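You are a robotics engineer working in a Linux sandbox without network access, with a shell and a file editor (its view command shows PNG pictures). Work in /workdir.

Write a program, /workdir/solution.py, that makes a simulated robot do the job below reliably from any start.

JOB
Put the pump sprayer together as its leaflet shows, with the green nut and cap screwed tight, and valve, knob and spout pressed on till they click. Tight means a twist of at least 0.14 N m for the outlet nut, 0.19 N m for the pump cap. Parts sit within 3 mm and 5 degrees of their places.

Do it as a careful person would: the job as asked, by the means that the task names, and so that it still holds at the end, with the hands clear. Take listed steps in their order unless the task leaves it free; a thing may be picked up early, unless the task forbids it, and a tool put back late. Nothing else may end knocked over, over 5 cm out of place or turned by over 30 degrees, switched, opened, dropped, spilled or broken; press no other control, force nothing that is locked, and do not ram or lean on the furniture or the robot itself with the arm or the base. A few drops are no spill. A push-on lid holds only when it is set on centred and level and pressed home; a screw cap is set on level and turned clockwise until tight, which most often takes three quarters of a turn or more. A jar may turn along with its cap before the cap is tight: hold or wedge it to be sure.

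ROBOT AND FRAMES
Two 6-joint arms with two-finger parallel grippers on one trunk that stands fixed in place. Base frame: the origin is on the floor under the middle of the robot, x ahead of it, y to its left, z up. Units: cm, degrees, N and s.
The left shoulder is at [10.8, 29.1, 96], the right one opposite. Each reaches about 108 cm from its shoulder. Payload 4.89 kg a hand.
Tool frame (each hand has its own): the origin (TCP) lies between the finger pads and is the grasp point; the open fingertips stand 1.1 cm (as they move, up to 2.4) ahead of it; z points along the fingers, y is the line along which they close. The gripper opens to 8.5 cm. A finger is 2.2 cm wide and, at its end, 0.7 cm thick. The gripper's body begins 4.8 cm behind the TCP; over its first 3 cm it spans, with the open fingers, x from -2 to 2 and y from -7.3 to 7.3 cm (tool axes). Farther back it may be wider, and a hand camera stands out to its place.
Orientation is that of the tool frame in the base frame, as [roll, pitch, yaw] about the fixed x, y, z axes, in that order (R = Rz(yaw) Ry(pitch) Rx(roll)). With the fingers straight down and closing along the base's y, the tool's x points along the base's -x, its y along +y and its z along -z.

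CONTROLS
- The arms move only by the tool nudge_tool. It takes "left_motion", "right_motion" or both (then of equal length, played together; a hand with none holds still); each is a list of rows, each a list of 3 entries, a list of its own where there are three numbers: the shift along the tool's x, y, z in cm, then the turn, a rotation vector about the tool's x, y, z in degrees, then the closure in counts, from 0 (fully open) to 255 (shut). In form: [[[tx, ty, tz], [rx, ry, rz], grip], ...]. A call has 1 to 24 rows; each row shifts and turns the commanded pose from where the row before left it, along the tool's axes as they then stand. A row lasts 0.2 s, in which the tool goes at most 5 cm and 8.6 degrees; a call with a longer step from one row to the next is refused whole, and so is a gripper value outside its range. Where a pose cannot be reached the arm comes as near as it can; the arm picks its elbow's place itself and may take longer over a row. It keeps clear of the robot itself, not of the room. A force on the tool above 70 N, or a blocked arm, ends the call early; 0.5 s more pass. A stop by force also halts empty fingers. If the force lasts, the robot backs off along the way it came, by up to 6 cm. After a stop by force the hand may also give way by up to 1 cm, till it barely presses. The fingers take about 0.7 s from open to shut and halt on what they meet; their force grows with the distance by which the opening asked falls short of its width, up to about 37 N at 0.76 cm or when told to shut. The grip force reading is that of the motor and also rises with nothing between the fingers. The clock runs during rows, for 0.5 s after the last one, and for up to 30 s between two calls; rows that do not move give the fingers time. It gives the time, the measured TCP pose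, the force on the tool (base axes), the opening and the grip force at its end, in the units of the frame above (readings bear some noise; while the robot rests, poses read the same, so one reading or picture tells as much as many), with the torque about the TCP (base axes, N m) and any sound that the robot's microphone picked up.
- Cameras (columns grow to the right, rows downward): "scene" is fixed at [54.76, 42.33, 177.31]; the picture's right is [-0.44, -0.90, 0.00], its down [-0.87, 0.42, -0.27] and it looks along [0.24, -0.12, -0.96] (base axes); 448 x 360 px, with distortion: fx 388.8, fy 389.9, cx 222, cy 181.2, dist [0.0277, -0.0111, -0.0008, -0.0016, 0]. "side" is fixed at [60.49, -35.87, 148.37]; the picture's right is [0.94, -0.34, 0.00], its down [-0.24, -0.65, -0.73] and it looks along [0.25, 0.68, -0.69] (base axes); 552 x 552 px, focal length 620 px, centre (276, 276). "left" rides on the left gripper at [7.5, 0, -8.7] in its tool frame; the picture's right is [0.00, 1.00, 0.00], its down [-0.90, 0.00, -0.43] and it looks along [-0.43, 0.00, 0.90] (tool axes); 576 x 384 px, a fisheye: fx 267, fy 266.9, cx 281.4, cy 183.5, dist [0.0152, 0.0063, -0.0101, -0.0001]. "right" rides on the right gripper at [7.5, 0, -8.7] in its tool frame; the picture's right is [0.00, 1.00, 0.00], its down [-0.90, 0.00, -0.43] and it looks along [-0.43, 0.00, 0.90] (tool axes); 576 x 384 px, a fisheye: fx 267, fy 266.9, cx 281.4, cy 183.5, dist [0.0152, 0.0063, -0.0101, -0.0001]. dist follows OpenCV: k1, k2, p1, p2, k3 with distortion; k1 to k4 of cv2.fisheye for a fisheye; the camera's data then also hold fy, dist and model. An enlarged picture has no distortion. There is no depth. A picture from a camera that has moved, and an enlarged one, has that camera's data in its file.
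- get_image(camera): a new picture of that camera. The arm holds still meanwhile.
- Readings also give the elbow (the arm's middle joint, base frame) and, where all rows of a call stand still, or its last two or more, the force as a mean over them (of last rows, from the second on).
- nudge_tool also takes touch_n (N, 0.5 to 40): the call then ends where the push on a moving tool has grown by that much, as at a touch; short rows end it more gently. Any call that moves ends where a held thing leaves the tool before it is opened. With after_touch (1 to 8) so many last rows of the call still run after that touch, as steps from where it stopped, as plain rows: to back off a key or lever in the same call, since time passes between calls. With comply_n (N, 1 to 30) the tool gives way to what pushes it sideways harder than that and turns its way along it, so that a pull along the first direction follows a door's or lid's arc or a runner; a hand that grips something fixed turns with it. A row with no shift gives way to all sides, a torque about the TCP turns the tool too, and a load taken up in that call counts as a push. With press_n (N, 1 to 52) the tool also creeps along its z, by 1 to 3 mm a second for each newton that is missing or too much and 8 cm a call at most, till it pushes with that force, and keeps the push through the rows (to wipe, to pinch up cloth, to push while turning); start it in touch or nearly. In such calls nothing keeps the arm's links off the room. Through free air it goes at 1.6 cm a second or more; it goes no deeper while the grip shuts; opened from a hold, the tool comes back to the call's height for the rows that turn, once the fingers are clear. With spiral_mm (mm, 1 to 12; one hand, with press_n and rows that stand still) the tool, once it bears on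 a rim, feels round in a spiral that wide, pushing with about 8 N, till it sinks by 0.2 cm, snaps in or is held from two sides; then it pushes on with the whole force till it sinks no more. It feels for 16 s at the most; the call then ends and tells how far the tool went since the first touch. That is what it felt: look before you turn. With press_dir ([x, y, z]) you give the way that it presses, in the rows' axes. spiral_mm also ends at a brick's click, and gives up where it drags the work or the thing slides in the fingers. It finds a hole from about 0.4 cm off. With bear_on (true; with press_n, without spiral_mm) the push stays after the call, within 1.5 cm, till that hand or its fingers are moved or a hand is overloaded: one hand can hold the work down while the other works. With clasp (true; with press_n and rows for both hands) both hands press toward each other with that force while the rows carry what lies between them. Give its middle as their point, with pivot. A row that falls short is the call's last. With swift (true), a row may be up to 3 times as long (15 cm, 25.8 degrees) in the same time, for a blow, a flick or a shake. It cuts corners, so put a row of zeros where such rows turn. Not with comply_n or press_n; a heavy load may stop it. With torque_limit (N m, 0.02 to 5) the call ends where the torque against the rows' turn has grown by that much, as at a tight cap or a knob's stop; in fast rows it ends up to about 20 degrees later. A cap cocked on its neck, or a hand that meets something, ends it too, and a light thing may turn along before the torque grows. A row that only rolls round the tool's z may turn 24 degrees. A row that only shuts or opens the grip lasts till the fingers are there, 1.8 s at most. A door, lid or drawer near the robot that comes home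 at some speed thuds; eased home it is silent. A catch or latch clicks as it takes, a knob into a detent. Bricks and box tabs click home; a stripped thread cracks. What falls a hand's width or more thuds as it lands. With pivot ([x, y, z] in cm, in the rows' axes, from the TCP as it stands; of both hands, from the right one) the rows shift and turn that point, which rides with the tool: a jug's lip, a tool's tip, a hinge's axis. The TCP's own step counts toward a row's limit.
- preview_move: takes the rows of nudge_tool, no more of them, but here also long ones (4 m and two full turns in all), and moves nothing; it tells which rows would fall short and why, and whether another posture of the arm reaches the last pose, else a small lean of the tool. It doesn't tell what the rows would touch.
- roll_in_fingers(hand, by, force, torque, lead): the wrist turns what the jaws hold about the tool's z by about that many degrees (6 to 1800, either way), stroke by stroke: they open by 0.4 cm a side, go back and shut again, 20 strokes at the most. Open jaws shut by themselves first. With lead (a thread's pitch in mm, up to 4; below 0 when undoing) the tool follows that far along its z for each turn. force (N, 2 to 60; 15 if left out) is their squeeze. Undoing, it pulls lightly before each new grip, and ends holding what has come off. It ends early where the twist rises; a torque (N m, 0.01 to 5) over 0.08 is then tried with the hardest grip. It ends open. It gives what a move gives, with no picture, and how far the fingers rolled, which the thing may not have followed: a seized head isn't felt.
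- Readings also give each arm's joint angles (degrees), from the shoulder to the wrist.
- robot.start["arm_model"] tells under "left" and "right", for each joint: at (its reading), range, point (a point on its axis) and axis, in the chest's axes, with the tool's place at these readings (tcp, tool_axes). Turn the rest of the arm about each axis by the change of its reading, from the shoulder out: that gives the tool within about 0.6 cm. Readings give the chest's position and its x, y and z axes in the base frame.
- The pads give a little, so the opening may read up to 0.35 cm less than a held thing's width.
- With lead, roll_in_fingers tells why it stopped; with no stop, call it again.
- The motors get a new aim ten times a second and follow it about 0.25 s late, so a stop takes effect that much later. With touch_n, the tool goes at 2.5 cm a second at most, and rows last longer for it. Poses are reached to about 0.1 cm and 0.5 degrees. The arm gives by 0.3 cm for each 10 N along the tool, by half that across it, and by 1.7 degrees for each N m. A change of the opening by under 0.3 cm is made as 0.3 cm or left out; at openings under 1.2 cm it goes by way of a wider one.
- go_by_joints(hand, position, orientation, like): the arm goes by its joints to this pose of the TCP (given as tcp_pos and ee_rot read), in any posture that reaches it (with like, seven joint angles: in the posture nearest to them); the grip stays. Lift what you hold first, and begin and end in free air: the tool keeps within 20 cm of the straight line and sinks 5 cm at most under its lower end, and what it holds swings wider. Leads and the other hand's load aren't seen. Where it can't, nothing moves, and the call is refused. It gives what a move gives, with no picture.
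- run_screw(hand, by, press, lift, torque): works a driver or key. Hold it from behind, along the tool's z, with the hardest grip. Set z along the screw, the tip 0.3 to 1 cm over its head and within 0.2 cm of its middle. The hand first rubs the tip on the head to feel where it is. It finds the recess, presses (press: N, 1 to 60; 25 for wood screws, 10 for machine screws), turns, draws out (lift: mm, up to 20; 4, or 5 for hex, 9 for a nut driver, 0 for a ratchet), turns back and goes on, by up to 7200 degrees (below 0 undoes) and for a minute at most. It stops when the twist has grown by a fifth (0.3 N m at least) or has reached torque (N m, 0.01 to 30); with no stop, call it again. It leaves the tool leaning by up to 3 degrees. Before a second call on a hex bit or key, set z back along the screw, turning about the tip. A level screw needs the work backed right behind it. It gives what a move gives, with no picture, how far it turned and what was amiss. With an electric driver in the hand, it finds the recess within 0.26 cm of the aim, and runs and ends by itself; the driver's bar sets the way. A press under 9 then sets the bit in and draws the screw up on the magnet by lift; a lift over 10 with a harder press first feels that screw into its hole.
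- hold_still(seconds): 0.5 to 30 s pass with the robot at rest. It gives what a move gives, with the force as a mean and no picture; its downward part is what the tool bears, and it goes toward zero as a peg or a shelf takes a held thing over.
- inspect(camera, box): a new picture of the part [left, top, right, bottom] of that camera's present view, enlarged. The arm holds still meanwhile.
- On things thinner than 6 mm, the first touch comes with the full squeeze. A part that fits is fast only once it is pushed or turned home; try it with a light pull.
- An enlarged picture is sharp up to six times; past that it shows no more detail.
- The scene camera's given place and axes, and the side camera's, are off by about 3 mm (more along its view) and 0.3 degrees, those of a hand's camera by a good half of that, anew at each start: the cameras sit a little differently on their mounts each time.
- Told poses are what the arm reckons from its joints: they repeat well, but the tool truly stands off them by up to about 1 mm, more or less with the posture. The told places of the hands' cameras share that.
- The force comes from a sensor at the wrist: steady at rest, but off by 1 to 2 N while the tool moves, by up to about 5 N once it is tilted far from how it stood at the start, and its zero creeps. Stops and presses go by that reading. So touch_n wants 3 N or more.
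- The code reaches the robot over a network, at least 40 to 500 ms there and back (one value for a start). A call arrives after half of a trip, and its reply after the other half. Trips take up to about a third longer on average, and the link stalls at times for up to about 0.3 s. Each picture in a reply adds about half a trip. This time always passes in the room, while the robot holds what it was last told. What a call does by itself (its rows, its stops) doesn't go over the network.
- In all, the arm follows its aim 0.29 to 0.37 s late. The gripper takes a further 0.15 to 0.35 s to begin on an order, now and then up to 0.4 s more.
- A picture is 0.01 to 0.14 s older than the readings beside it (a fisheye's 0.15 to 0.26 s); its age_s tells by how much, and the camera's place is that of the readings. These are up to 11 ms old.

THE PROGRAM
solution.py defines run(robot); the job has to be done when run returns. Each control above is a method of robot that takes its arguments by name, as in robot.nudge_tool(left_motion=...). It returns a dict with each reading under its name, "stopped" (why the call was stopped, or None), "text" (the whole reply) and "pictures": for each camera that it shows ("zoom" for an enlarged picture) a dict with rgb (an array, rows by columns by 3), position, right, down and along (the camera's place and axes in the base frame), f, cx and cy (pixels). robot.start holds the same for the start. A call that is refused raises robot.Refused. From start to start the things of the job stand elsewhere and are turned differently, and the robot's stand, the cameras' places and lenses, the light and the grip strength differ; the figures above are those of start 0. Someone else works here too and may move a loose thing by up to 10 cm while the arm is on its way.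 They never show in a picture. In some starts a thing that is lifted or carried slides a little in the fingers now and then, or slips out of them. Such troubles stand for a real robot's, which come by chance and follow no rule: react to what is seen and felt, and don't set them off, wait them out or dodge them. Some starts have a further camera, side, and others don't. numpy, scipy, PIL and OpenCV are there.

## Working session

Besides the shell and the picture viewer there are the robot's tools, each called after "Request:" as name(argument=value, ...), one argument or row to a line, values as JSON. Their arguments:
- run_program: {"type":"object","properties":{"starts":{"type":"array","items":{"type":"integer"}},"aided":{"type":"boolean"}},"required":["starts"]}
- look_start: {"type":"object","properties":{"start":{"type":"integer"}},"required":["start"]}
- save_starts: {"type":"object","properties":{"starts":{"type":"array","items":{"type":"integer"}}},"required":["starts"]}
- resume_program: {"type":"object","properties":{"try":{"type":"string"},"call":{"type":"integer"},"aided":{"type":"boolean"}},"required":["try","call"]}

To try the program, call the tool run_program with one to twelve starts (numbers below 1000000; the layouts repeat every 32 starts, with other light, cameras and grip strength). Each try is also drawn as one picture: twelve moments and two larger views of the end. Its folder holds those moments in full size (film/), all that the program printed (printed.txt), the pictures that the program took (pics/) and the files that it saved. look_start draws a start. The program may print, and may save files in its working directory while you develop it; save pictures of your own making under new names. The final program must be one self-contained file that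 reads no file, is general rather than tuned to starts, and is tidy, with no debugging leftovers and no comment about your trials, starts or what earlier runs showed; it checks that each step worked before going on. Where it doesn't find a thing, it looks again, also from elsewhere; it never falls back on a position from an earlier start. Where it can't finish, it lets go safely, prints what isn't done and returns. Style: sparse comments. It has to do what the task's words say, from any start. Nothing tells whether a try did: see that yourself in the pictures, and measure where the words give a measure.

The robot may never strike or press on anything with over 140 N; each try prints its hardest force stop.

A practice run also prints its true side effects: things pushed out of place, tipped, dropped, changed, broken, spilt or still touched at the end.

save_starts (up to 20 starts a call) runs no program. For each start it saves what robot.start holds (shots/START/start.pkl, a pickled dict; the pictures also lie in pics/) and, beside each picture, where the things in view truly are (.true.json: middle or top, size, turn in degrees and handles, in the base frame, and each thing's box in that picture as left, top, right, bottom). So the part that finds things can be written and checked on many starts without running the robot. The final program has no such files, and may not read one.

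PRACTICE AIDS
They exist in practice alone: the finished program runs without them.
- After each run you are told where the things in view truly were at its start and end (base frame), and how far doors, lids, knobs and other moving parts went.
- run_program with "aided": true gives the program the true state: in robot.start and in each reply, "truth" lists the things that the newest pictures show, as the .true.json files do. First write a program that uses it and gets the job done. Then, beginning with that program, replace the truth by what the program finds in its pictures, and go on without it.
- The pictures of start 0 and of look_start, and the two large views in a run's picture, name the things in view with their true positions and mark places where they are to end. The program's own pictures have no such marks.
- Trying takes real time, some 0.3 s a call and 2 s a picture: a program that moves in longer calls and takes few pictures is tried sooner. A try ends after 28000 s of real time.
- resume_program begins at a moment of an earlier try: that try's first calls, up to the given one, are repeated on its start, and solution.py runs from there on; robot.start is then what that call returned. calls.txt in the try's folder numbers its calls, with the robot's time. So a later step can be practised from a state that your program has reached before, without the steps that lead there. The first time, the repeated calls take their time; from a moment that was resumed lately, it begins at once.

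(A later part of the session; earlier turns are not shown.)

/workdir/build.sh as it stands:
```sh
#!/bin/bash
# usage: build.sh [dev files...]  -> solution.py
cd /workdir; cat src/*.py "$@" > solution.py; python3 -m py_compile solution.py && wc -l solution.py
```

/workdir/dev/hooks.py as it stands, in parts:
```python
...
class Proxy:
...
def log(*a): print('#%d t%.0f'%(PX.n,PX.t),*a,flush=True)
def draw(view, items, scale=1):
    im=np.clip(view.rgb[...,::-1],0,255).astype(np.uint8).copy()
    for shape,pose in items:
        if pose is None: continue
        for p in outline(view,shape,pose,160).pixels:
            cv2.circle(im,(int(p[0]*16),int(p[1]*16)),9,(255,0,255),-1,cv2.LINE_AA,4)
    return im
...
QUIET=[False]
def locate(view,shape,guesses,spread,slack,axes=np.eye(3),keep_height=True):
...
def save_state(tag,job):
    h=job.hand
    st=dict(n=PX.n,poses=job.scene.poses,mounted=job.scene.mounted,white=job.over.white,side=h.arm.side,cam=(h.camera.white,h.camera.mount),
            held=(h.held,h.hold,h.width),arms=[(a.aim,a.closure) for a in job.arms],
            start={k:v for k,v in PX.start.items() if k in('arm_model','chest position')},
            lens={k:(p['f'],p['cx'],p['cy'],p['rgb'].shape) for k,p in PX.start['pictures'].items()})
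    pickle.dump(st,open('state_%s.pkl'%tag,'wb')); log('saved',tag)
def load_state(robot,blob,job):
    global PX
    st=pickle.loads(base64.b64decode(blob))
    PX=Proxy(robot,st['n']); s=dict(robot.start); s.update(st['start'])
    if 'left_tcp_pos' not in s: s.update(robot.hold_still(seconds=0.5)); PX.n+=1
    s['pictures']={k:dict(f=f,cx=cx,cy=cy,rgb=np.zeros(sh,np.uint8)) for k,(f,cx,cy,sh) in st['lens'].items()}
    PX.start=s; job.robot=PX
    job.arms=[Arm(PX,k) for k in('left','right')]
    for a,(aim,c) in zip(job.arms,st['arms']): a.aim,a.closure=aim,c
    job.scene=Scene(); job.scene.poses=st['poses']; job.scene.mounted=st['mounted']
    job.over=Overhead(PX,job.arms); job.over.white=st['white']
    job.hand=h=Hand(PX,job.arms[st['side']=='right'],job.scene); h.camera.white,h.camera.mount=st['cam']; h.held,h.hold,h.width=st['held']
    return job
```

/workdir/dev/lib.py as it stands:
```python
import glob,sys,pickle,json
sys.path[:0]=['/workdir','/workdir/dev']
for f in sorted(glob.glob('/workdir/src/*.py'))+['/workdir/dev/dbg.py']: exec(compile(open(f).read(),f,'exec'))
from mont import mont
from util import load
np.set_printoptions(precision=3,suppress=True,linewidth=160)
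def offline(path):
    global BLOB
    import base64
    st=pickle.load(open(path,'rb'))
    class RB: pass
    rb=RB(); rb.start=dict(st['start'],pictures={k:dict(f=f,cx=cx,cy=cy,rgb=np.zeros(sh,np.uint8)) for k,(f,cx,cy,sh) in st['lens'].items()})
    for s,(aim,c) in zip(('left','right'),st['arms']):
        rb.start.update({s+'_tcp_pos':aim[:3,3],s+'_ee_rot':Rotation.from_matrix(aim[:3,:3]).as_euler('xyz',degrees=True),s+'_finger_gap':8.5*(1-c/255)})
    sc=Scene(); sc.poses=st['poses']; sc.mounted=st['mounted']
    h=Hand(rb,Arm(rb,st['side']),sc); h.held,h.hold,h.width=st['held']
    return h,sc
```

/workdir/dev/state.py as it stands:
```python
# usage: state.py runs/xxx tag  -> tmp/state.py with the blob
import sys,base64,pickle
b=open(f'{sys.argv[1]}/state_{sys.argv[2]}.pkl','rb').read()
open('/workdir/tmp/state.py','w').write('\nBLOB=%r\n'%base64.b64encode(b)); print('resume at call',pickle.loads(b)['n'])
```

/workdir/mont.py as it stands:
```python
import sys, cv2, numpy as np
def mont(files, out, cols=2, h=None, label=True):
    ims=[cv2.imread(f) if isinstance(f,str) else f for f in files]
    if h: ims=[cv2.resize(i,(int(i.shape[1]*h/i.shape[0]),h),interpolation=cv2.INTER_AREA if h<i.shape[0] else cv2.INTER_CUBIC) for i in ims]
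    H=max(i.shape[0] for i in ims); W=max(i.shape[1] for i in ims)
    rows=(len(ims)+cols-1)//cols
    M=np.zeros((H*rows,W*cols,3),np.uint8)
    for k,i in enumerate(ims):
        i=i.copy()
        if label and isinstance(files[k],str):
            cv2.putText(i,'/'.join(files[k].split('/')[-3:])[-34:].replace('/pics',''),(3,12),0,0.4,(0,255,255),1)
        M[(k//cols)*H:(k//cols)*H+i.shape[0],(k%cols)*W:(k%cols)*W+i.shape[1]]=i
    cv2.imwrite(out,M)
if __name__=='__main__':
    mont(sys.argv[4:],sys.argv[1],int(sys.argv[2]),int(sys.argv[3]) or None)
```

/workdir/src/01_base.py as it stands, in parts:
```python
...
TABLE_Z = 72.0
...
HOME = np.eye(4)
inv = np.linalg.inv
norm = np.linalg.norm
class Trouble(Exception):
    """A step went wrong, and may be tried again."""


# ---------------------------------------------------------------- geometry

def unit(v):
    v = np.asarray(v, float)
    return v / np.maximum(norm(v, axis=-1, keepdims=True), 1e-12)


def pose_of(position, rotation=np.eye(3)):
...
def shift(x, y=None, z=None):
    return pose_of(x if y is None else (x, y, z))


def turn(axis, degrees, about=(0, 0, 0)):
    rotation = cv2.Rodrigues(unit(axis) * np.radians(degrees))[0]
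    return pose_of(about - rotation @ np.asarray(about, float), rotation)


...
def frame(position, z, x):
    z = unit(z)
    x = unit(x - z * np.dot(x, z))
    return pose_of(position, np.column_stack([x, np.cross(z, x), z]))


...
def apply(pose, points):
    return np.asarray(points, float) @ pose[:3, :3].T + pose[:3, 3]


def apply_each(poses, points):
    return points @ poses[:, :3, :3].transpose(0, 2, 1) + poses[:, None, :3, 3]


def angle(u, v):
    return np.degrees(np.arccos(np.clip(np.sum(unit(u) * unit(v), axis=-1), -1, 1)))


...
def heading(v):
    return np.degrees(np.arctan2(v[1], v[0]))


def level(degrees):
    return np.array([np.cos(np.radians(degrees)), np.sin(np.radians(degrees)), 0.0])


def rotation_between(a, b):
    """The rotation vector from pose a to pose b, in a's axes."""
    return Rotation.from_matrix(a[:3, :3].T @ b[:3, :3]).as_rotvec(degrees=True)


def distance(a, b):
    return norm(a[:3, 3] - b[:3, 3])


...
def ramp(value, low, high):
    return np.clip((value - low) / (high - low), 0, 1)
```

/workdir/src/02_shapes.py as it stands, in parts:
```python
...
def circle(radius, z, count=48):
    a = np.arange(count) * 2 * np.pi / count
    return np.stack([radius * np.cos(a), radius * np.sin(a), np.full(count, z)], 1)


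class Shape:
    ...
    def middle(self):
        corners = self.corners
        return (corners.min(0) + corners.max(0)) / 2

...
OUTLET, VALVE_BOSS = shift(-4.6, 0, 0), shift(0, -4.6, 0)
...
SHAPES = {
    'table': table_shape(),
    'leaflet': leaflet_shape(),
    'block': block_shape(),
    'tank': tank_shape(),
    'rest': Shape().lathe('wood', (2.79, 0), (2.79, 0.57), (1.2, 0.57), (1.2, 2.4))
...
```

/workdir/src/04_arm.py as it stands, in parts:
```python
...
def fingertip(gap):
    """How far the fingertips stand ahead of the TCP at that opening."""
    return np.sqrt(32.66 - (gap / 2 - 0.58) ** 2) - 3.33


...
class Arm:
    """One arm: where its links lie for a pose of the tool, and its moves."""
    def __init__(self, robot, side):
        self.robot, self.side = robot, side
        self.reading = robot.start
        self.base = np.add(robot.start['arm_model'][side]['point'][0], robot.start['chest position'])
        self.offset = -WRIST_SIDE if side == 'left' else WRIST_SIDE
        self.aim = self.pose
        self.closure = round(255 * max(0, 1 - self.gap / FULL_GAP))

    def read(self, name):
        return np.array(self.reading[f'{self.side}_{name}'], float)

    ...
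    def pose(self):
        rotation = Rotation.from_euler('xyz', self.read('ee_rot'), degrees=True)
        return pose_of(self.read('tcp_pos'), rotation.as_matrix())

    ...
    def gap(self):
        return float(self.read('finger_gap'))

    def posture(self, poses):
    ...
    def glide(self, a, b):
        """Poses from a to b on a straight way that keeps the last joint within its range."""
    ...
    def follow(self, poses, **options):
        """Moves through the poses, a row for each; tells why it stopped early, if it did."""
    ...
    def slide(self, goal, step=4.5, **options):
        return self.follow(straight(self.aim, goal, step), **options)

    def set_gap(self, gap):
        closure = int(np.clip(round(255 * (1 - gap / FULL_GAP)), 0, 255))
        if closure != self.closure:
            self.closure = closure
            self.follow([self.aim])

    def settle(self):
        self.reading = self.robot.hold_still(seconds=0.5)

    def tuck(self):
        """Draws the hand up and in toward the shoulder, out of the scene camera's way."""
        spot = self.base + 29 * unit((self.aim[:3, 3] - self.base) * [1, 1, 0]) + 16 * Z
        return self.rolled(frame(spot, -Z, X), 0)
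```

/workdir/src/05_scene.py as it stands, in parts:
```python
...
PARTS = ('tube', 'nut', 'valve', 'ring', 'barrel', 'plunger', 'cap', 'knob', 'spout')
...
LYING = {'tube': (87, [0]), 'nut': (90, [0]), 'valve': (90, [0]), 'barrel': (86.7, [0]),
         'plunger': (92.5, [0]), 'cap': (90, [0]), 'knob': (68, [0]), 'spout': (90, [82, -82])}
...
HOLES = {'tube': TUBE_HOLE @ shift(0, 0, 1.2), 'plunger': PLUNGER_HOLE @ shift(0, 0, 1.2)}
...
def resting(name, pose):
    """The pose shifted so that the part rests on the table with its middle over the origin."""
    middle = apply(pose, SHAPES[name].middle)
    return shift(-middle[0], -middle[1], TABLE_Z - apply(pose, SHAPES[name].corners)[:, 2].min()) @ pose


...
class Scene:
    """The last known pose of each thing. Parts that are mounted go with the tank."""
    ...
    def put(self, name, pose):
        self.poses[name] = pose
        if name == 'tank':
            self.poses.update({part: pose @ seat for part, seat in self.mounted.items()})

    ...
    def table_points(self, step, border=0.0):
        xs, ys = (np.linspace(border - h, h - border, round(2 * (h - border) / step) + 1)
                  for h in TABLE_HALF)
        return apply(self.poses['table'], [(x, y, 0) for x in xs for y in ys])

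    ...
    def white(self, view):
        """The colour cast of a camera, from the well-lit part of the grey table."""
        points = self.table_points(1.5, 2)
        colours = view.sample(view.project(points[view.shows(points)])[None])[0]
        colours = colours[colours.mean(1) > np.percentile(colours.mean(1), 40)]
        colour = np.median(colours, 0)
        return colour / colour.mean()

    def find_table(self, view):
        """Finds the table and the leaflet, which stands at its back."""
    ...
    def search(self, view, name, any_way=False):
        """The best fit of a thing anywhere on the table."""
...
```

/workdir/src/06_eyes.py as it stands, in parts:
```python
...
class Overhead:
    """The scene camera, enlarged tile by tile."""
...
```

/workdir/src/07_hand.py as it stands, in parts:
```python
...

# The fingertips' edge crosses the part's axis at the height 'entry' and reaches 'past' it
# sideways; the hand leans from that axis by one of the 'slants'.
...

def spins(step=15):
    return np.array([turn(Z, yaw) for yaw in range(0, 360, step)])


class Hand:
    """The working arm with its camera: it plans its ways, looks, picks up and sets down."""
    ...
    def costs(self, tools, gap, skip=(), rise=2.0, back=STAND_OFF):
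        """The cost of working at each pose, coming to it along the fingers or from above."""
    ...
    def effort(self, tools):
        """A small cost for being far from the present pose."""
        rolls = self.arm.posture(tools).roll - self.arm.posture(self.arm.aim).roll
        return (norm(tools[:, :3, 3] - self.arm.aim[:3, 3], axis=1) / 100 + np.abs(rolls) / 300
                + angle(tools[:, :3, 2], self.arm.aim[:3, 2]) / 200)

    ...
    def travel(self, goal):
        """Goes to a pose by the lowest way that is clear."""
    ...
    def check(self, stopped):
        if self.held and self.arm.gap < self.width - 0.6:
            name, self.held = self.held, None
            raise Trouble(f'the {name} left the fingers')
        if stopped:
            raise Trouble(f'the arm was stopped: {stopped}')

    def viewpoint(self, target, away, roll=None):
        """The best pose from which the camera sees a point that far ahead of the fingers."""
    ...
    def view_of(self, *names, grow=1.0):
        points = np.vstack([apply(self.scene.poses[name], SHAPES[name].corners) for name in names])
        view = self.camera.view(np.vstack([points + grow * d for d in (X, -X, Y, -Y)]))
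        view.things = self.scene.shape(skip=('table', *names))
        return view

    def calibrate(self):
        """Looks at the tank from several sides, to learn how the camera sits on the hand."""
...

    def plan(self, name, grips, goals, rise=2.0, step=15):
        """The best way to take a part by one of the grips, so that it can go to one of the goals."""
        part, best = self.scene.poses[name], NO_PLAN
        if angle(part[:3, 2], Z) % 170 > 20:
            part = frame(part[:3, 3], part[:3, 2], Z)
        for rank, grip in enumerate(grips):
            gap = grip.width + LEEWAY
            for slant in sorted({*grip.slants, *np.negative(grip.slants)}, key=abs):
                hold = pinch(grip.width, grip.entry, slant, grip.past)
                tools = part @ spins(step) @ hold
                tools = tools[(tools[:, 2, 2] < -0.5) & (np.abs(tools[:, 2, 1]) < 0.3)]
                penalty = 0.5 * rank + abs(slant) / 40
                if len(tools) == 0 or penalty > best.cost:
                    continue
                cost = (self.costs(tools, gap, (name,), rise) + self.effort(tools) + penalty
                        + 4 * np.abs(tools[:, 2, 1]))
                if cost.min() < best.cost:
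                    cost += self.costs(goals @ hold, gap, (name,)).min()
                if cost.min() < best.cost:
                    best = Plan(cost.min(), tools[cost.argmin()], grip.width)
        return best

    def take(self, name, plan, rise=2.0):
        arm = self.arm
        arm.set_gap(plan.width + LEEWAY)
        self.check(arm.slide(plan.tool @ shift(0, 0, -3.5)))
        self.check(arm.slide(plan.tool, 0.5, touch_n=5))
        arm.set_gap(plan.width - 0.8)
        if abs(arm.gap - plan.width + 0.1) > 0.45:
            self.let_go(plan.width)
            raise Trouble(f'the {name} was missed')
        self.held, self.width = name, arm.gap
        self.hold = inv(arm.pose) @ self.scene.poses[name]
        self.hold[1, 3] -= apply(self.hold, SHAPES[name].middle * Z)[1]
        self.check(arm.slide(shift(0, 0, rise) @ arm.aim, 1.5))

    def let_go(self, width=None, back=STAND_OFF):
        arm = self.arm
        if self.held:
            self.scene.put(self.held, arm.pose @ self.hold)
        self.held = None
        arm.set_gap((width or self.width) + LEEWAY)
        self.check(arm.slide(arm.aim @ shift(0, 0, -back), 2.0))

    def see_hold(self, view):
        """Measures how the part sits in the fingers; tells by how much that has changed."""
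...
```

View /workdir/tmp/m.png

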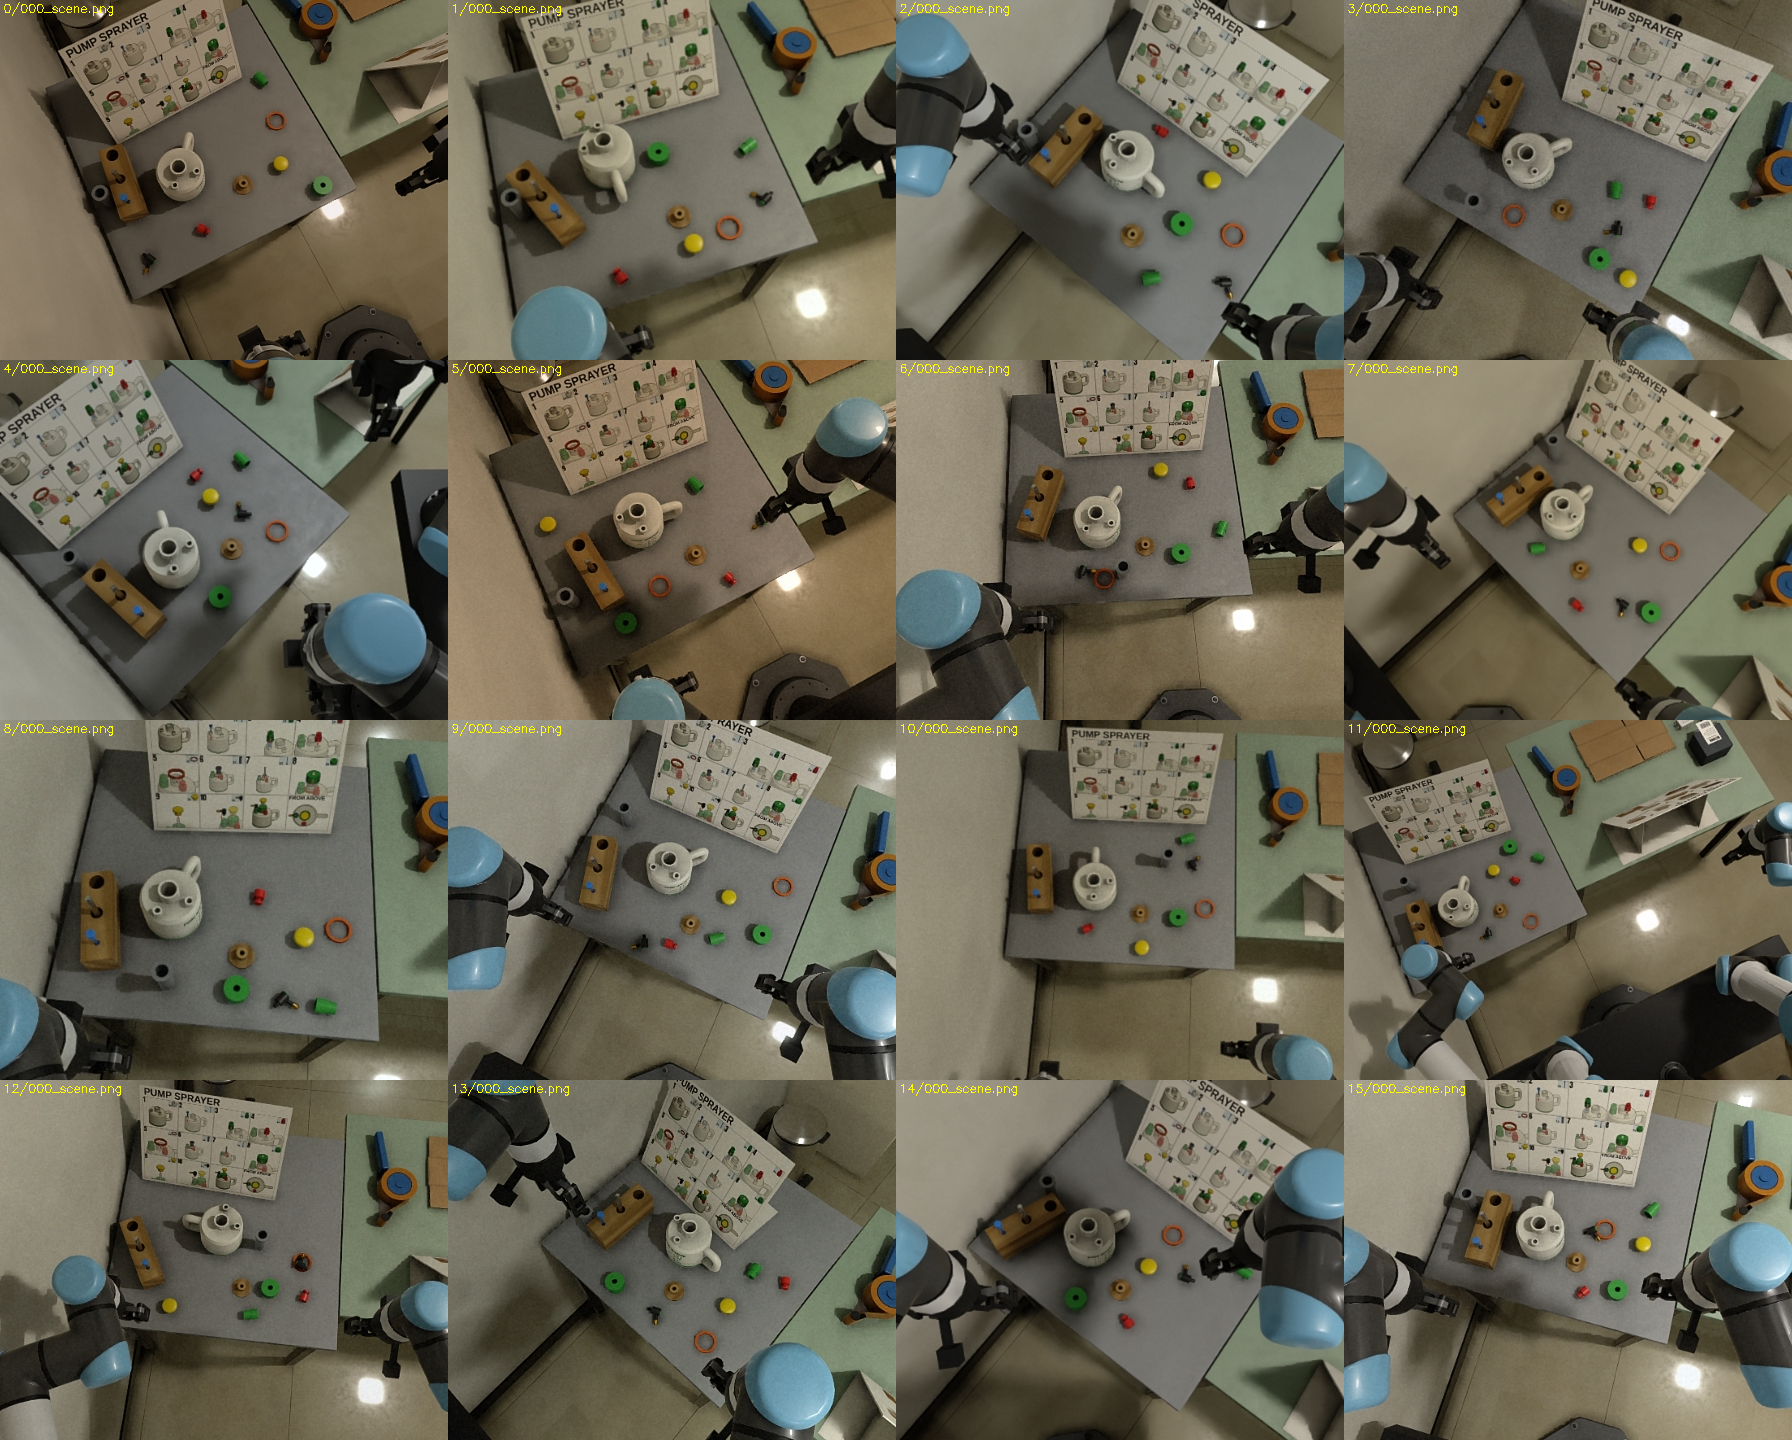

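```bash
cd /workdir; python3 - <<'E'
import re
p='src/07_hand.py'; s=open(p).read()
a=s.index("# The fingertips' edge crosses"); b=s.index("def spins(")
s=s[:a]+'''# The fingers aim at the point of the part's axis at that height and reach past it. The hand
# leans from the axis by one of the slants, and is turned about it by one of the yaws.
Grip = namedtuple('Grip', 'width height reach slants yaws', defaults=[range(0, 360, 15)])
Plan = namedtuple('Plan', 'cost tool width')
NO_PLAN = Plan(np.inf, None, 0)
STAND_OFF, LEEWAY = 6.0, 1.0


def pinches(grip, slant, part):
    """The poses of the tool for a grip, as far as they point down and stay off the table."""
    tip = fingertip(grip.width)
    lean = shift(0, 0, grip.height) @ turn(Y, 180 + slant) @ shift(0, 0, grip.reach - tip)
    tools = np.array([part @ turn(Z, yaw) @ lean for yaw in grip.yaws])
    tools = tools[workable(tools)]
    ends = list(itertools.product((-1.1, 1.1), (-grip.width / 2 - 1.2, grip.width / 2 + 1.2), [tip]))
    too_low = np.maximum(TABLE_Z + 0.15 - apply_each(tools, np.array(ends))[..., 2].min(1), 0)
    tools[:, :3, 3] += tools[:, :3, 2] * (too_low / tools[:, 2, 2])[:, None]
    return tools[too_low < 1.2]


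def workable(tools):
    return (tools[:, 2, 2] < -0.5) & (np.abs(tools[:, 2, 1]) < 0.3)


'''+s[b:]
a=s.index("    def plan(self"); b=s.index("    def take(self")
s=s[:a]+'''    def best_tool(self, name, goals, hold, width, rise=2.0):
        """The cost and the pose of the tool that best bring a part, so held, to one of the goals."""
        if name != 'spout':
            goals = (goals[:, None] @ spins()).reshape(-1, 4, 4)
        tools = goals @ inv(hold)
        tools = tools[workable(tools)]
        if not len(tools):
            return np.inf, None
        cost = (self.costs(tools, width + LEEWAY, (name,), rise) + self.effort(tools)
                + 4 * np.abs(tools[:, 2, 1]))
        return cost.min(), tools[cost.argmin()]

    def pick_costs(self, name, part, grip, slant, rise=2.0):
        if name != 'spout' and angle(part[:3, 2], Z) % 170 > 20:
            part = frame(part[:3, 3], part[:3, 2], Z)
        tools = pinches(grip, slant, part)
        if not len(tools):
            return tools, np.array([np.inf])
        cost = self.costs(tools, grip.width + LEEWAY, (name,), rise) + self.effort(tools)
        return tools, cost + 4 * np.abs(tools[:, 2, 1]) + angle(tools[:, :3, 2], -Z) / 40

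    def plan(self, name, grips, goals, rise=2.0):
        """The best way to take a part by one of the grips, so that it can go to one of the goals."""
        part, best = self.scene.poses[name], NO_PLAN
        for rank, grip in enumerate(grips):
            for slant in sorted({*grip.slants, *np.negative(grip.slants)}, key=abs):
                tools, cost = self.pick_costs(name, part, grip, slant, rise)
                for i in np.argsort(cost)[:2 if name == 'spout' else 1]:
                    if cost[i] + rank < best.cost:
                        onward = self.best_tool(name, goals, inv(tools[i]) @ part, grip.width)[0]
                        if cost[i] + rank + onward < best.cost:
                            best = Plan(cost[i] + rank + onward, tools[i], grip.width)
        return best

'''+s[b:]
open(p,'w').write(s)
E
cat > src/08_job.py <<'E'


# ---------------------------------------------------------------- fetching

STEEP, TIPPING, SIDEWAYS = (0, 15, 30, 45), (45, 35, 55), (90, 75, 105, 60, 120, 45, 135)
MOUNTING_GRIPS = {
    'tube': [Grip(1.7, 11.3, 0.6, STEEP)],
    'nut': [Grip(2.46, 3.2, 0.7, (0,))],
    'valve': [Grip(2.5, 1.2, 0.7, (0,))],
    'ring': [Grip(5.6, 0.4, 0.25, (0,))],
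    'barrel': [Grip(4.08, 9.5, 0.7, STEEP)],
    'plunger': [Grip(1.2, 12.3, 0.8, STEEP)],
    'cap': [Grip(5.18, 2.6, 0.6, (0,))],
    'knob': [Grip(4.18, 2.15, 0.9, (0,))],
    'spout': [Grip(2.08, 2.6, 0.9, (0,), (0, 180))],
}
TURNING_GRIPS = {
    'tube': [Grip(1.7, 11.3, 0.6, SIDEWAYS)],
    'nut': [Grip(2.9, 1.5, 1.0, (*STEEP, *TIPPING, *SIDEWAYS))],
    'valve': [Grip(2.5, 1.2, 0.9, (*STEEP, *TIPPING, *SIDEWAYS))],
    'ring': [Grip(5.6, 0.4, 0.25, STEEP)],
    'barrel': [Grip(3.04, 6.0, 1.0, (45, 55, *SIDEWAYS)), Grip(4.08, 9.5, 0.7, STEEP)],
    'plunger': [Grip(1.2, 7.0, 0.6, SIDEWAYS)],
    'cap': [Grip(5.18, 1.7, 0.9, (*STEEP, *TIPPING, *SIDEWAYS))],
    'knob': [Grip(4.18, 2.15, 0.9, (*STEEP, *TIPPING, *SIDEWAYS))],
    'spout': [Grip(2.08, 0.67, -0.54, (45,), (90, 270)), Grip(2.08, 1.2, 0.8, SIDEWAYS[:3], (90, 270))],
}
THINGS = ('tank', 'block', 'rest', 'cap', 'knob', 'ring', 'nut', 'valve', 'tube', 'plunger',
          'barrel', 'spout')
SURE = 0.52


class Bench:
    """Finds the things on the table, and fetches the parts."""

    def __init__(self, robot):
        self.robot, self.scene = robot, Scene()
        self.arms = [Arm(robot, side) for side in ('left', 'right')]
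        self.overhead = Overhead(robot, self.arms)
        self.hand = None

    def survey(self):
        scene = self.scene
        for swing in (0, 25, -15):
            for arm in self.arms:
                arm.follow(arm.glide(arm.aim, arm.tuck(swing)))
            picture = self.overhead.picture()
            if not scene.poses:
                if not scene.find_table(self.overhead.view(picture)):
                    continue
                self.overhead.white = scene.white(self.overhead.view(picture))
            view = self.overhead.view(picture)
            for name in THINGS:
                if name not in scene.poses and (name not in HOLES or 'block' in scene.poses):
                    fit = scene.search(view, name)
                    if fit.score > SURE:
                        scene.put(name, fit.pose)
            if all(name in scene.poses for name in THINGS):
                break
        if 'tank' not in scene.poses:
            raise Trouble('the tank is not to be seen')
        arm = min(self.arms, key=lambda arm: norm(arm.base - scene.middle('tank')))
        self.hand = Hand(self.robot, arm, scene)

    def look_around(self, last):
        """Views from here, from over a thing's last place, from above, and of each part of the table."""
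        hand = self.hand
        spots = sorted(self.scene.table_points(19, 14), key=lambda spot: norm(spot - last))
        yield hand.camera.view(last + circle(14, 0))
        for spot in (last, None, *spots):
            try:
                if spot is None:
                    hand.travel(hand.arm.tuck())
                    yield self.overhead.view()
                else:
                    hand.travel(hand.viewpoint(spot, 20))
                    yield hand.camera.view(spot + circle(16, 0))
            except Trouble:
                continue

    def find(self, name):
        """Looks for a thing that isn't where it was, from one place after another."""
        scene = self.scene
        last = scene.middle(name if name in scene.poses else 'table')
        last[2] = TABLE_Z
        if name in PARTS:
            scene.poses.pop(name, None)
        for view in self.look_around(last):
            fit = scene.search(view, name, any_way=True)
            if fit.score > SURE:
                scene.put(name, fit.pose)
                return
        raise Lost(f'the {name} is not to be found')

    def sight(self, name):
        """Measures a thing's pose from where the hand is; tells whether it was there."""
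        scene, shape = self.scene, SHAPES[name]
        view = self.hand.view_of(name, grow=1.5)
        guesses = [turn(Z, yaw, scene.middle(name)) @ scene.poses[name] for yaw in (0, -8, 8, -16, 16)]
        fit = locate(view, shape, guesses, 2.0, (1, 1, 0.05, 0.5, 0.5, 10))
        if fit.score > SURE:
            scene.put(name, fit.pose)
        return fit.score > SURE

    def free_spots(self, name):
        scene = self.scene
        spots = scene.table_points(3, 9)
        free = scene.shape(skip=('table', name)).gap(spots + Z) - SHAPES[name].extent
        cost = (np.abs(norm((spots - self.hand.arm.base)[:, :2], axis=1) - 66) / 15
                + norm(spots - scene.middle(name), axis=1) / 40 + 4 * ramp(free, 9, 0) ** 2)
        chosen = []
        for i in np.argsort(cost):
            if free[i] > 2 and all(norm(spots[i] - spot) > 5 for spot in chosen):
                chosen.append(spots[i] * [1, 1, 0] + 0.3 * Z)
        return chosen[:6]

    def places(self, name, lying):
        """Places where a part can stand, or lie, so that it is easy to take from there."""
        if lying:
            rolls = LYING[name][1]
            poses = [resting(name, turn(Z, yaw) @ turn(Y, 90) @ turn(Z, roll))
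                     for yaw in range(0, 360, 30) for roll in rolls]
            grip, slants = TURNING_GRIPS[name][0], (45, -45)
            if name in HOLES:
                grip = MOUNTING_GRIPS[name][0]
        elif name == 'spout':
            return self.scene.poses['rest'] @ shift(0, 0, 1.7) @ spins()
        else:
            poses, grip, slants = [resting(name, HOME)], MOUNTING_GRIPS[name][0], (0,)
        places = np.array([shift(spot) @ pose for spot in self.free_spots(name) for pose in poses])
        cost = np.array([min(self.hand.pick_costs(name, place, grip, slant)[1].min() for slant in slants)
                         for place in places])
        return places[np.isfinite(cost) & (cost <= cost.min() + 0.6)]

    def choose(self, name, goals):
        """A plan to take a part to its goals, or else a plan with places to set it down first."""
        hand, rise = self.hand, self.rise(name)
        if len(goals):
            plan = hand.plan(name, MOUNTING_GRIPS[name], goals, rise)
            if plan is not NO_PLAN:
                return plan, None
        for lying in [False] * (name not in HOLES) + [True] * (name in LYING):
            places = self.places(name, lying)
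            plan = hand.plan(name, TURNING_GRIPS[name], places, rise)
            if plan is not NO_PLAN:
                return plan, places
        return NO_PLAN, None

    def rise(self, name):
        """How far a part has to be lifted to come free."""
        stands = angle(self.scene.poses[name][:3, 2], Z) < 20
        return 7.5 if stands and name in HOLES else 2.5

    def pick_up(self, name, goals):
        """Takes a part; gives the places where it has to be set down first, if any."""
        hand, seen = self.hand, False
        for _ in range(8):
            if name not in self.scene.poses:
                self.find(name)
            plan, places = self.choose(name, goals)
            if plan is NO_PLAN:
                raise Crowded(f'the {name} cannot be reached')
            ready = plan.tool @ shift(0, 0, -STAND_OFF)
            if seen and distance(ready, hand.arm.aim) < 2 and norm(rotation_between(ready, hand.arm.aim)) < 8:
                hand.take(name, plan, self.rise(name))
                return places
            hand.arm.set_gap(plan.width + LEEWAY)
            hand.travel(ready)
            seen = self.sight(name)
            if not seen:
                self.find(name)
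        raise Trouble(f'the {name} cannot be made out')

    def hover(self, goals, height, base=None):
        """Brings the held part over the best of the goals, and gives the tool's pose for that goal."""
        hand, scene, name = self.hand, self.scene, self.hand.held
        tool = hand.best_tool(name, goals, hand.hold, hand.width, height)[1]
        if tool is None:
            raise Trouble(f'the {name} cannot be set down')
        goal = tool @ hand.hold
        hand.travel(shift(0, 0, height) @ tool)
        points = apply(hand.arm.pose @ hand.hold, SHAPES[name].corners)
        if base:
            radius, z = (6.3, 10.4) if base == 'tank' else (3.3, 0)
            points = np.vstack([points, apply(scene.poses[base], circle(radius, z))])
        view = hand.camera.view(points)
        hand.see_hold(view)
        scene.put(name, hand.arm.pose @ hand.hold)
        if base:
            view.things = scene.shape(skip=('table', base))
            fit = locate(view, SHAPES[base], [scene.poses[base]], 1, (0.5, 0.5, 0.01, 0.01, 0.01, 2))
            goal = fit.pose @ inv(scene.poses[base]) @ goal
            scene.put(base, fit.pose)
        tool = goal @ inv(hand.hold)
        hand.check(hand.arm.slide(shift(0, 0, height) @ tool))
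        return tool

    def set_down(self, places):
        hand, name = self.hand, self.hand.held
        in_rest = name == 'spout' and places[0][2, 2] > 0.9
        tool = self.hover(places, 2.0, 'rest' if in_rest else None)
        hand.arm.slide(shift(0, 0, 0 if in_rest else -0.6) @ tool, 0.4, touch_n=4)
        hand.let_go()
        if in_rest:
            self.scene.put(name, shift(0, 0, -0.7) @ tool @ hand.hold)

    def fetch(self, name, goals):
        for _ in range(6):
            places = self.pick_up(name, goals)
            if places is None:
                return
            self.set_down(places)
        raise Trouble(f'the {name} cannot be taken the right way')
E
python3 - <<'E'
p='/workdir/src/01_base.py'; s=open(p).read()
s=s.replace('''    """A step went wrong, and may be tried again."""
''','''    """A step went wrong, and may be tried again."""


class Crowded(Trouble):
    """There is no room for the fingers at a part."""


class Lost(Exception):
    """A thing is nowhere to be seen."""
''')
open(p,'w').write(s)
p='/workdir/src/04_arm.py'; s=open(p).read()
s=s.replace('''    def tuck(self):
        """Draws the hand up and in toward the shoulder, out of the scene camera's way."""
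        spot = self.base + 29 * unit((self.aim[:3, 3] - self.base) * [1, 1, 0]) + 16 * Z
''','''    def tuck(self, swing=0):
        """A pose up near the shoulder, out of the scene camera's way."""
        spot = self.base + 29 * level(self.first_heading + np.sign(self.offset) * swing) + 16 * Z
''').replace('''        self.aim = self.pose
        self.closure = round''','''        self.aim = self.pose
        self.first_heading = heading(self.aim[:3, 3] - self.base)
        self.closure = round''')
open(p,'w').write(s)
E
cat > dev/e0.py <<'E'

def wrap_logs():
    ch=Bench.choose
    def choose(s,name,goals):
        t=time.process_time(); p,pl=ch(s,name,goals)
        log('plan',name,round(p.cost,2),'mount' if pl is None else 'up' if pl[0][2,2]>.9 else 'lie',*(() if p is NO_PLAN else ('tilt',round(angle(p.tool[:3,2],-Z)),'roll',round(s.hand.arm.posture(p.tool).roll[0]))),'cpu %.1f'%(time.process_time()-t)); return p,pl
    Bench.choose=choose
    tk=Hand.take
    def take(s,name,plan,rise=2.0):
        tk(s,name,plan,rise); log('took',name,s.arm.gap,plan.width,s.arm.read('grip_force'),s.arm.read('force'))
    Hand.take=take
    fi=Bench.find
    def find(s,name): log('FIND',name); fi(s,name); log('found',s.scene.middle(name),s.scene.poses[name][:3,2])
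    Bench.find=find
wrap_logs()
def begin(robot,cls=None):
    global PX
    cls=cls or Bench
    if 'BLOB' in globals(): return load_state(robot,BLOB,cls)
    PX=Proxy(robot); j=cls(PX); j.survey()
    QUIET[0]=True; j.hand.calibrate(); QUIET[0]=False; log(j.hand.camera.mount)
    save_state('cal',j)
    return j
def rel(j): 
    h=j.hand; return apply(inv(j.scene.poses['tank']),(h.arm.pose@h.hold)[:3,3])
def st(j,tag,s=None):
    a=j.hand.arm; log(tag,'STOP' if s else '','part',rel(j),'roll %.0f'%a.posture(a.pose).roll[0],'F',a.read('force'),'T',a.read('torque'),'gap',a.gap)
def lower(j,tool,touch=4,step=.4):
    s=j.hand.arm.slide(tool,step,touch_n=touch); st(j,'lower',s); return s
def photo(j,tag):
    h,sc=j.hand,j.scene
    v=h.camera.view(apply(sc.poses['tank'],np.vstack([circle(6.5,10),circle(3,19)])))
    cv2.imwrite('p_%s.jpg'%tag,draw(v,[])); log('truth',{k:(apply(inv(sc.poses['tank']),t['centre']),t['tilt'])+((t.get('yaw'),) if k=='tank' else ()) for k,t in PX.truth.items() if k in SHAPES and norm((np.array(t['centre'])-sc.poses['tank'][:3,3])[:2])<6.5})
    return v
E
python3 - <<'E'
p='/workdir/dev/hooks.py'; s=open(p).read()
s=s.replace("job.over.white","job.overhead.white").replace("job.over=","job.overhead=").replace("def load_state(robot,blob,job):","def load_state(robot,blob,cls):").replace("""    PX.start=s; job.robot=PX
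    job.arms=[Arm(PX,k) for k in('left','right')]
""","""    PX.start=s; job=cls(PX)
""").replace("    job.scene=Scene(); job.scene.poses","    job.scene.poses")
open(p,'w').write(s)
E
cat > dev/e1.py <<'E'

def run(robot):
    j=begin(robot); h,sc=j.hand,j.scene; a=h.arm
    G=lambda seat:(sc.poses['tank']@seat)[None]
    seat=OUTLET@shift(0,0,11)
    j.fetch('nut',G(seat))
    tool=j.hover(G(seat),3.2,'tank'); save_state('nuthover',j); lower(j,shift(0,0,-.5)@tool); photo(j,'nut')
    save_state('nuton',j)
E
python3 dev/state.py runs/010_start8 tube; ./build.sh dev/hooks.py tmp/state.py dev/e0.py dev/e1.py
cat > tmp/d1.py <<'E'
exec(open('/workdir/dev/lib.py').read())
h,sc=offline('runs/010_start8/state_tube.pkl')
b=Bench.__new__(Bench); b.hand=h; b.scene=sc
for n in ('nut','valve','spout','ring','barrel','plunger','cap','knob'):
    t=time.time(); p,pl=b.choose(n,(sc.poses['tank']@OUTLET@shift(0,0,13))[None]); print(n,p.cost,None if pl is None else (len(pl),pl[0][:3,2]),p.tool[:3,2] if p.tool is not None else None,round(time.time()-t,1))
E
python3 tmp/d1.py; cat shots/8/pics/000_scene.true.json | head -30
```

```text
resume at call 43
1486 solution.py
nut 2.83521016170522 (6, array([0., 0., 1.])) [ 0.069  0.569 -0.819] 0.9
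valve 3.00439076884531 (6, array([0., 0., 1.])) [ 0.498 -0.045 -0.866] 0.4
spout 3.2716309291411125 (49, array([1., 0., 0.])) [ 0.089  0.107 -0.99 ] 3.1
ring 0.6533586671949273 None [ 0. -0. -1.] 0.0
barrel 0.38259791435156654 None [ 0. -0. -1.] 0.2
plunger 1.2938640624029407 None [-0.22   0.449 -0.866] 0.1
cap 0.4859913310287837 None [ 0. -0. -1.] 0.0
knob 0.5734600590897696 None [-0.  0. -1.] 0.0
{"time_s": 0.0, "things": [{"name": "sprayer tank", "centre": [83.3, 43.7, 78.5], "size": [18.4, 12.4, 13.0], "yaw": -21.0, "tilt": 0, "foot_top_z": [72.0, 85.0], "box": [139, 136, 203, 220]}, {"name": "suction tube", "centre": [70.1, 58.2, 79.1], "size": [1.7, 1.7, 11.8], "yaw": -79.0, "tilt": 0, "foot_top_z": [73.2, 85.0], "box": [86, 209, 99, 225]}, {"name": "sealing ring", "centre": [79.8, 8.7, 72.4], "size": [5.6, 5.6, 0.8], "yaw": -6.0, "tilt": 0, "foot_top_z": [72.0, 72.8], "box": [325, 197, 352, 223]}, {"name": "pump barrel", "centre": [64.9, 44.3, 76.9], "size": [4.1, 4.1, 9.9], "yaw": -150.0, "tilt": 0, "foot_top_z": [72.0, 81.9], "box": [151, 240, 174, 271]}, {"name": "pump plunger", "centre": [76.4, 59.5, 80.0], "size": [2.3, 2.3, 13.7], "yaw": -79.0, "tilt": 0, "foot_top_z": [73.2, 86.9], "box": [85, 175, 102, 198]}, {"name": "outlet nut", "centre": [62.8, 11.7, 73.4], "size": [2.9, 2.8, 4.0], "yaw": -7.0, "tilt": 90, "foot_top_z": [72.0, 74.8], "box": [313, 277, 337, 295]}, {"name": "safety valve", "centre": [85.6, 26.4, 73.2], "size": [2.5, 2.5, 3.2], "yaw": 175.0, "tilt": 90, "foot_top_z": [72.0, 74.5], "box": [253, 168, 266, 186]}, {"name": "pump cap", "centre": [64.5, 29.8, 73.5], "size": [5.2, 5.2, 3.1], "yaw": 96.0, "tilt": 0, "foot_top_z": [72.0, 75.1], "box": [224, 255, 250, 284]}, {"name": "pump knob", "centre": [76.9, 16.4, 73.5], "size": [4.2, 4.2, 3.0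], "yaw": 87.0, "tilt": 0, "foot_top_z": [72.0, 75.0], "box": [294, 207, 314, 227]}, {"name": "spray spout", "centre": [62.5, 19.7, 72.9], "size": [4.8, 2.1, 4.0], "yaw": 50.0, "tilt": 90, "foot_top_z": [71.5, 74.2], "box": [273, 271, 299, 289]}, {"name": "parts block", "centre": [76.2, 59.5, 75.7], "size": [6.4, 19.5, 7.5], "yaw": -79.0, "tilt": 0, "foot_top_z": [72.0, 79.5], "box": [81, 150, 121, 252]}]}
```

```bash
cd /workdir; python3 - <<'E'
p='src/07_hand.py'; s=open(p).read()
s=s.replace('''        cost = (self.costs(tools, width + LEEWAY, (name,), rise) + self.effort(tools)
                + 4 * np.abs(tools[:, 2, 1]))
''','''        cost = self.costs(tools, width + LEEWAY, (name,), rise) + self.effort(tools) + awkward(tools)
''').replace('''        return tools, cost + 4 * np.abs(tools[:, 2, 1]) + angle(tools[:, :3, 2], -Z) / 40
''','''        return tools, cost + awkward(tools)
''').replace('''def spins(step''','''def awkward(tools):
    lean = angle(tools[:, :3, 2], -Z) / 45
    return (lean + lean ** 2) / 2 + 4 * np.abs(tools[:, 2, 1])


def spins(step''')
open(p,'w').write(s)
E
./build.sh dev/hooks.py tmp/state.py dev/e0.py dev/e1.py
```

```text
1490 solution.py
```

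Request:
resume_program(
  try="010_start8",
  call=43,
  aided=true,
)

```text
start 8: the program ran to its end; ended at 128 s after 30 calls; force stops 0; side effects: ps nut is still touched; picture: runs/011_start8/film.png
truly, at the start (base frame, cm): sprayer tank middle [83.3, 43.7, 78.5], turned -21.0 degrees; suction tube middle [70.1, 58.2, 79.1], turned -79.0 degrees; sealing ring middle [79.8, 8.7, 72.4], turned -6.0 degrees; pump barrel middle [64.9, 44.3, 76.9], turned -150.0 degrees; pump plunger middle [76.4, 59.5, 80.0], turned -79.0 degrees; outlet nut middle [62.8, 11.7, 73.4], turned -7.0 degrees; safety valve middle [85.6, 26.4, 73.2], turned 175.0 degrees; pump cap middle [64.5, 29.8, 73.5], turned 96.0 degrees; pump knob middle [76.9, 16.4, 73.5], turned 87.0 degrees; spray spout middle [62.5, 19.7, 72.9], turned 50.0 degrees; parts block middle [76.2, 59.5, 75.7], turned -79.0 degrees
truly, at the end (base frame, cm): sprayer tank middle [83.3, 43.7, 78.5], turned -22.0 degrees; suction tube middle [76.2, 46.5, 79.1], turned -28.0 degrees; sealing ring middle [79.8, 8.7, 72.4], turned -6.0 degrees; pump barrel middle [64.9, 44.3, 76.9], turned -150.0 degrees; pump plunger middle [76.4, 59.5, 80.0], turned -79.0 degrees; outlet nut middle [76.3, 46.5, 85.3], turned 82.0 degrees; safety valve middle [85.6, 26.4, 73.2], turned 175.0 degrees; pump cap middle [64.5, 29.8, 73.5], turned 96.0 degrees; pump knob middle [76.9, 16.4, 73.5], turned 87.0 degrees; spray spout middle [62.5, 19.7, 72.9], turned 50.0 degrees; parts block middle [76.2, 59.5, 75.7], turned -79.0 degrees; spout rest middle [72.2, 29.3, 73.2], turned -90.0 degrees; sprayer leaflet middle [112.4, 31.9, 85.3], turned -86.0 degrees
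#43 t0 plan nut 4.01 up tilt 35 roll 65 cpu 0.9
#47 t88   fit v047_01_nut 0.70 d [-0.13  0.1   0.02] r [-0.2   0.03 -0.18]
#47 t88 plan nut 2.89 up tilt 35 roll 65 cpu 0.8
#51 t95 took nut 2.89 2.9 41.1 [1.8 1.2 0. ]
#54 t100   fit v054_02_nut 0.80 d [-0.03  0.02  0.03] r [ 0.21  0.13 -0.26]
   #56 t104 nudge_tool: stopped in row 7 (left hand): the force on the tool changed by as much as was asked; the commanded pose now lies on the row's line, as far along as the tool got  
#58 t106 plan nut 1.72 mount tilt 0 roll -31 cpu 0.0
#62 t111   fit v062_03_nut 0.79 d [ 0.14 -0.01  0.03] r [-0.02  0.3   0.41]
#62 t111 plan nut 1.13 mount tilt 0 roll -33 cpu 0.1
#66 t118 took nut 2.5 2.46 40.9 [ 0.4 -0.8 -0.3]
#69 t122   fit v069_04_nut 0.84 d [ 0.07 -0.02 -0.04] r [ 0.08 -0.63  0.  ]
#69 t122   fit v069_05_tank 0.72 d [-0.02 -0.   -0.  ] r [-0.   -0.   -0.07]
#70 t124 saved nuthover
   #71 t126 nudge_tool: stopped in row 10 (left hand): the force on the tool changed by as much as was asked; the commanded pose now lies on the row's line, as far along as the tool got  
#71 t126 lower STOP part [-4.67 -0.02 11.35] roll 21 F [0.4 0.7 1.1] T [-0.14  0.01  0.02] gap 2.5
#73 t127 truth {'tank': (array([ 2.98, -0.11,  6.5 ]), 0, -22.0), 'tube': (array([-4.65, -0.13,  7.1 ]), 0), 'nut': (array([-4.55, -0.09, 13.3 ]), 0)}
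#73 t127 saved nuton
```

```bash
cd /workdir/runs/011_start8; python3 ../../mont.py ../../tmp/m.png 3 460 v047*.jpg v054*.jpg v062*.jpg v069_04*.jpg v069_05*.jpg p_nut.jpg; tail -5 calls.txt | cut -c1-200
```

```text
69 122.6 s inspect
70 123.8 s nudge_tool
71 126.3 s nudge_tool
72 127.4 s hold_still
73 127.5 s inspect
```

View /workdir/tmp/m.png

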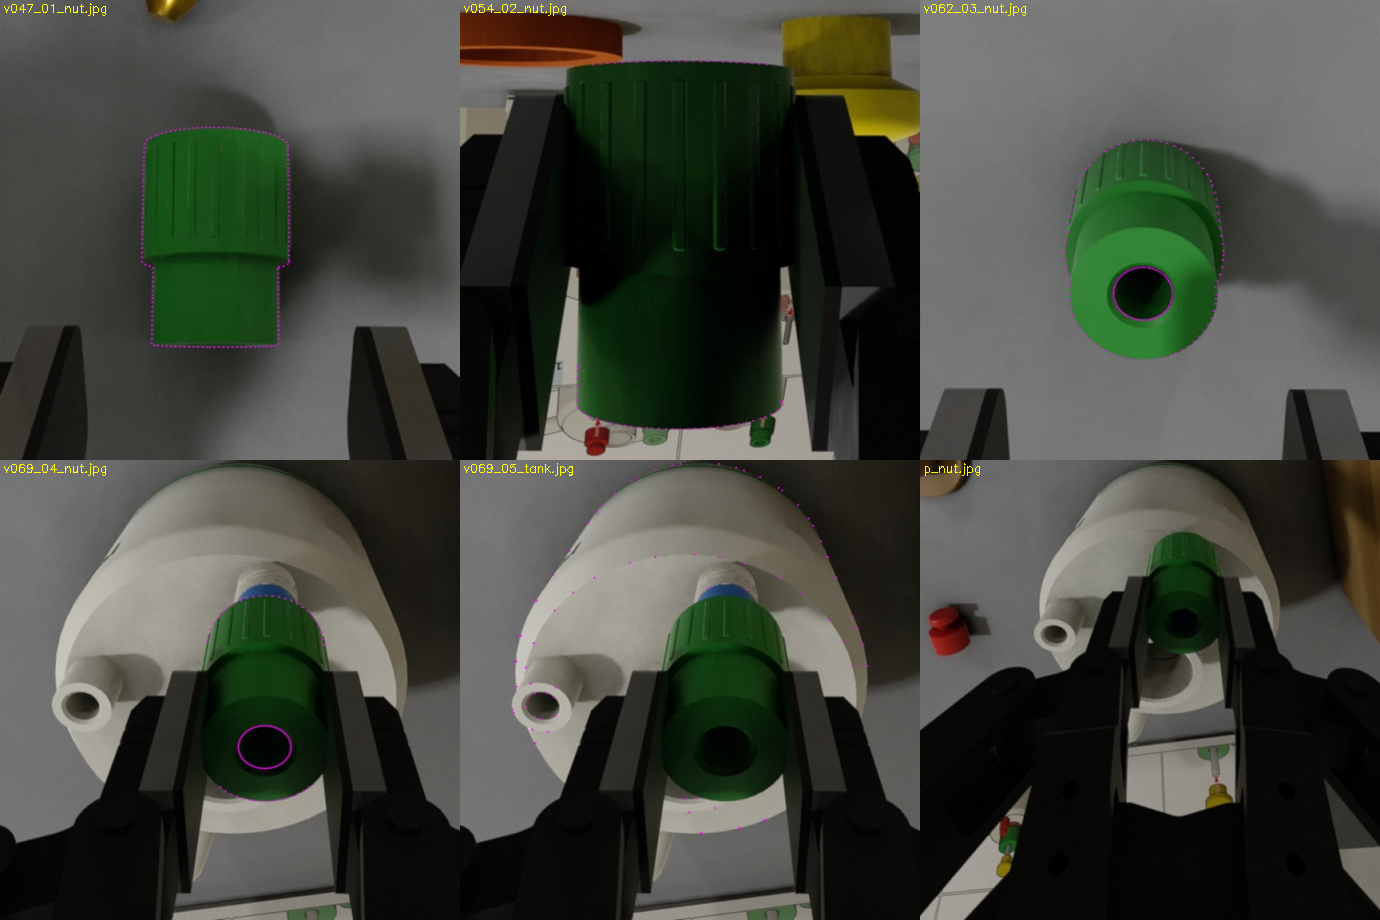

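```bash
cd /workdir; cat > dev/e1.py <<'E'

def run(robot):
    j=begin(robot); h,sc=j.hand,j.scene; a=h.arm
    total=0
    for k in range(22):
        r=a.posture(a.pose).roll[0]
        if r>110:
            a.set_gap(3.4); p=a.aim
            a.follow([p@turn(Z,-22*i) for i in range(1,11)]); a.set_gap(0); st(j,'regrip')
        p=a.aim
        s=a.follow([p@turn(Z,8*i) for i in range(1,6)],press_n=12,torque_limit=.22)
        total+=rotation_between(p,a.pose)[2]
        st(j,'turn %.0f'%total,s)
        if s: break
    a.settle(); st(j,'rest')
    photo(j,'nut')
    save_state('nuttight',j)
E
python3 dev/state.py runs/011_start8 nuton; ./build.sh dev/hooks.py tmp/state.py dev/e0.py dev/e1.py
```

```text
resume at call 73
1499 solution.py
```

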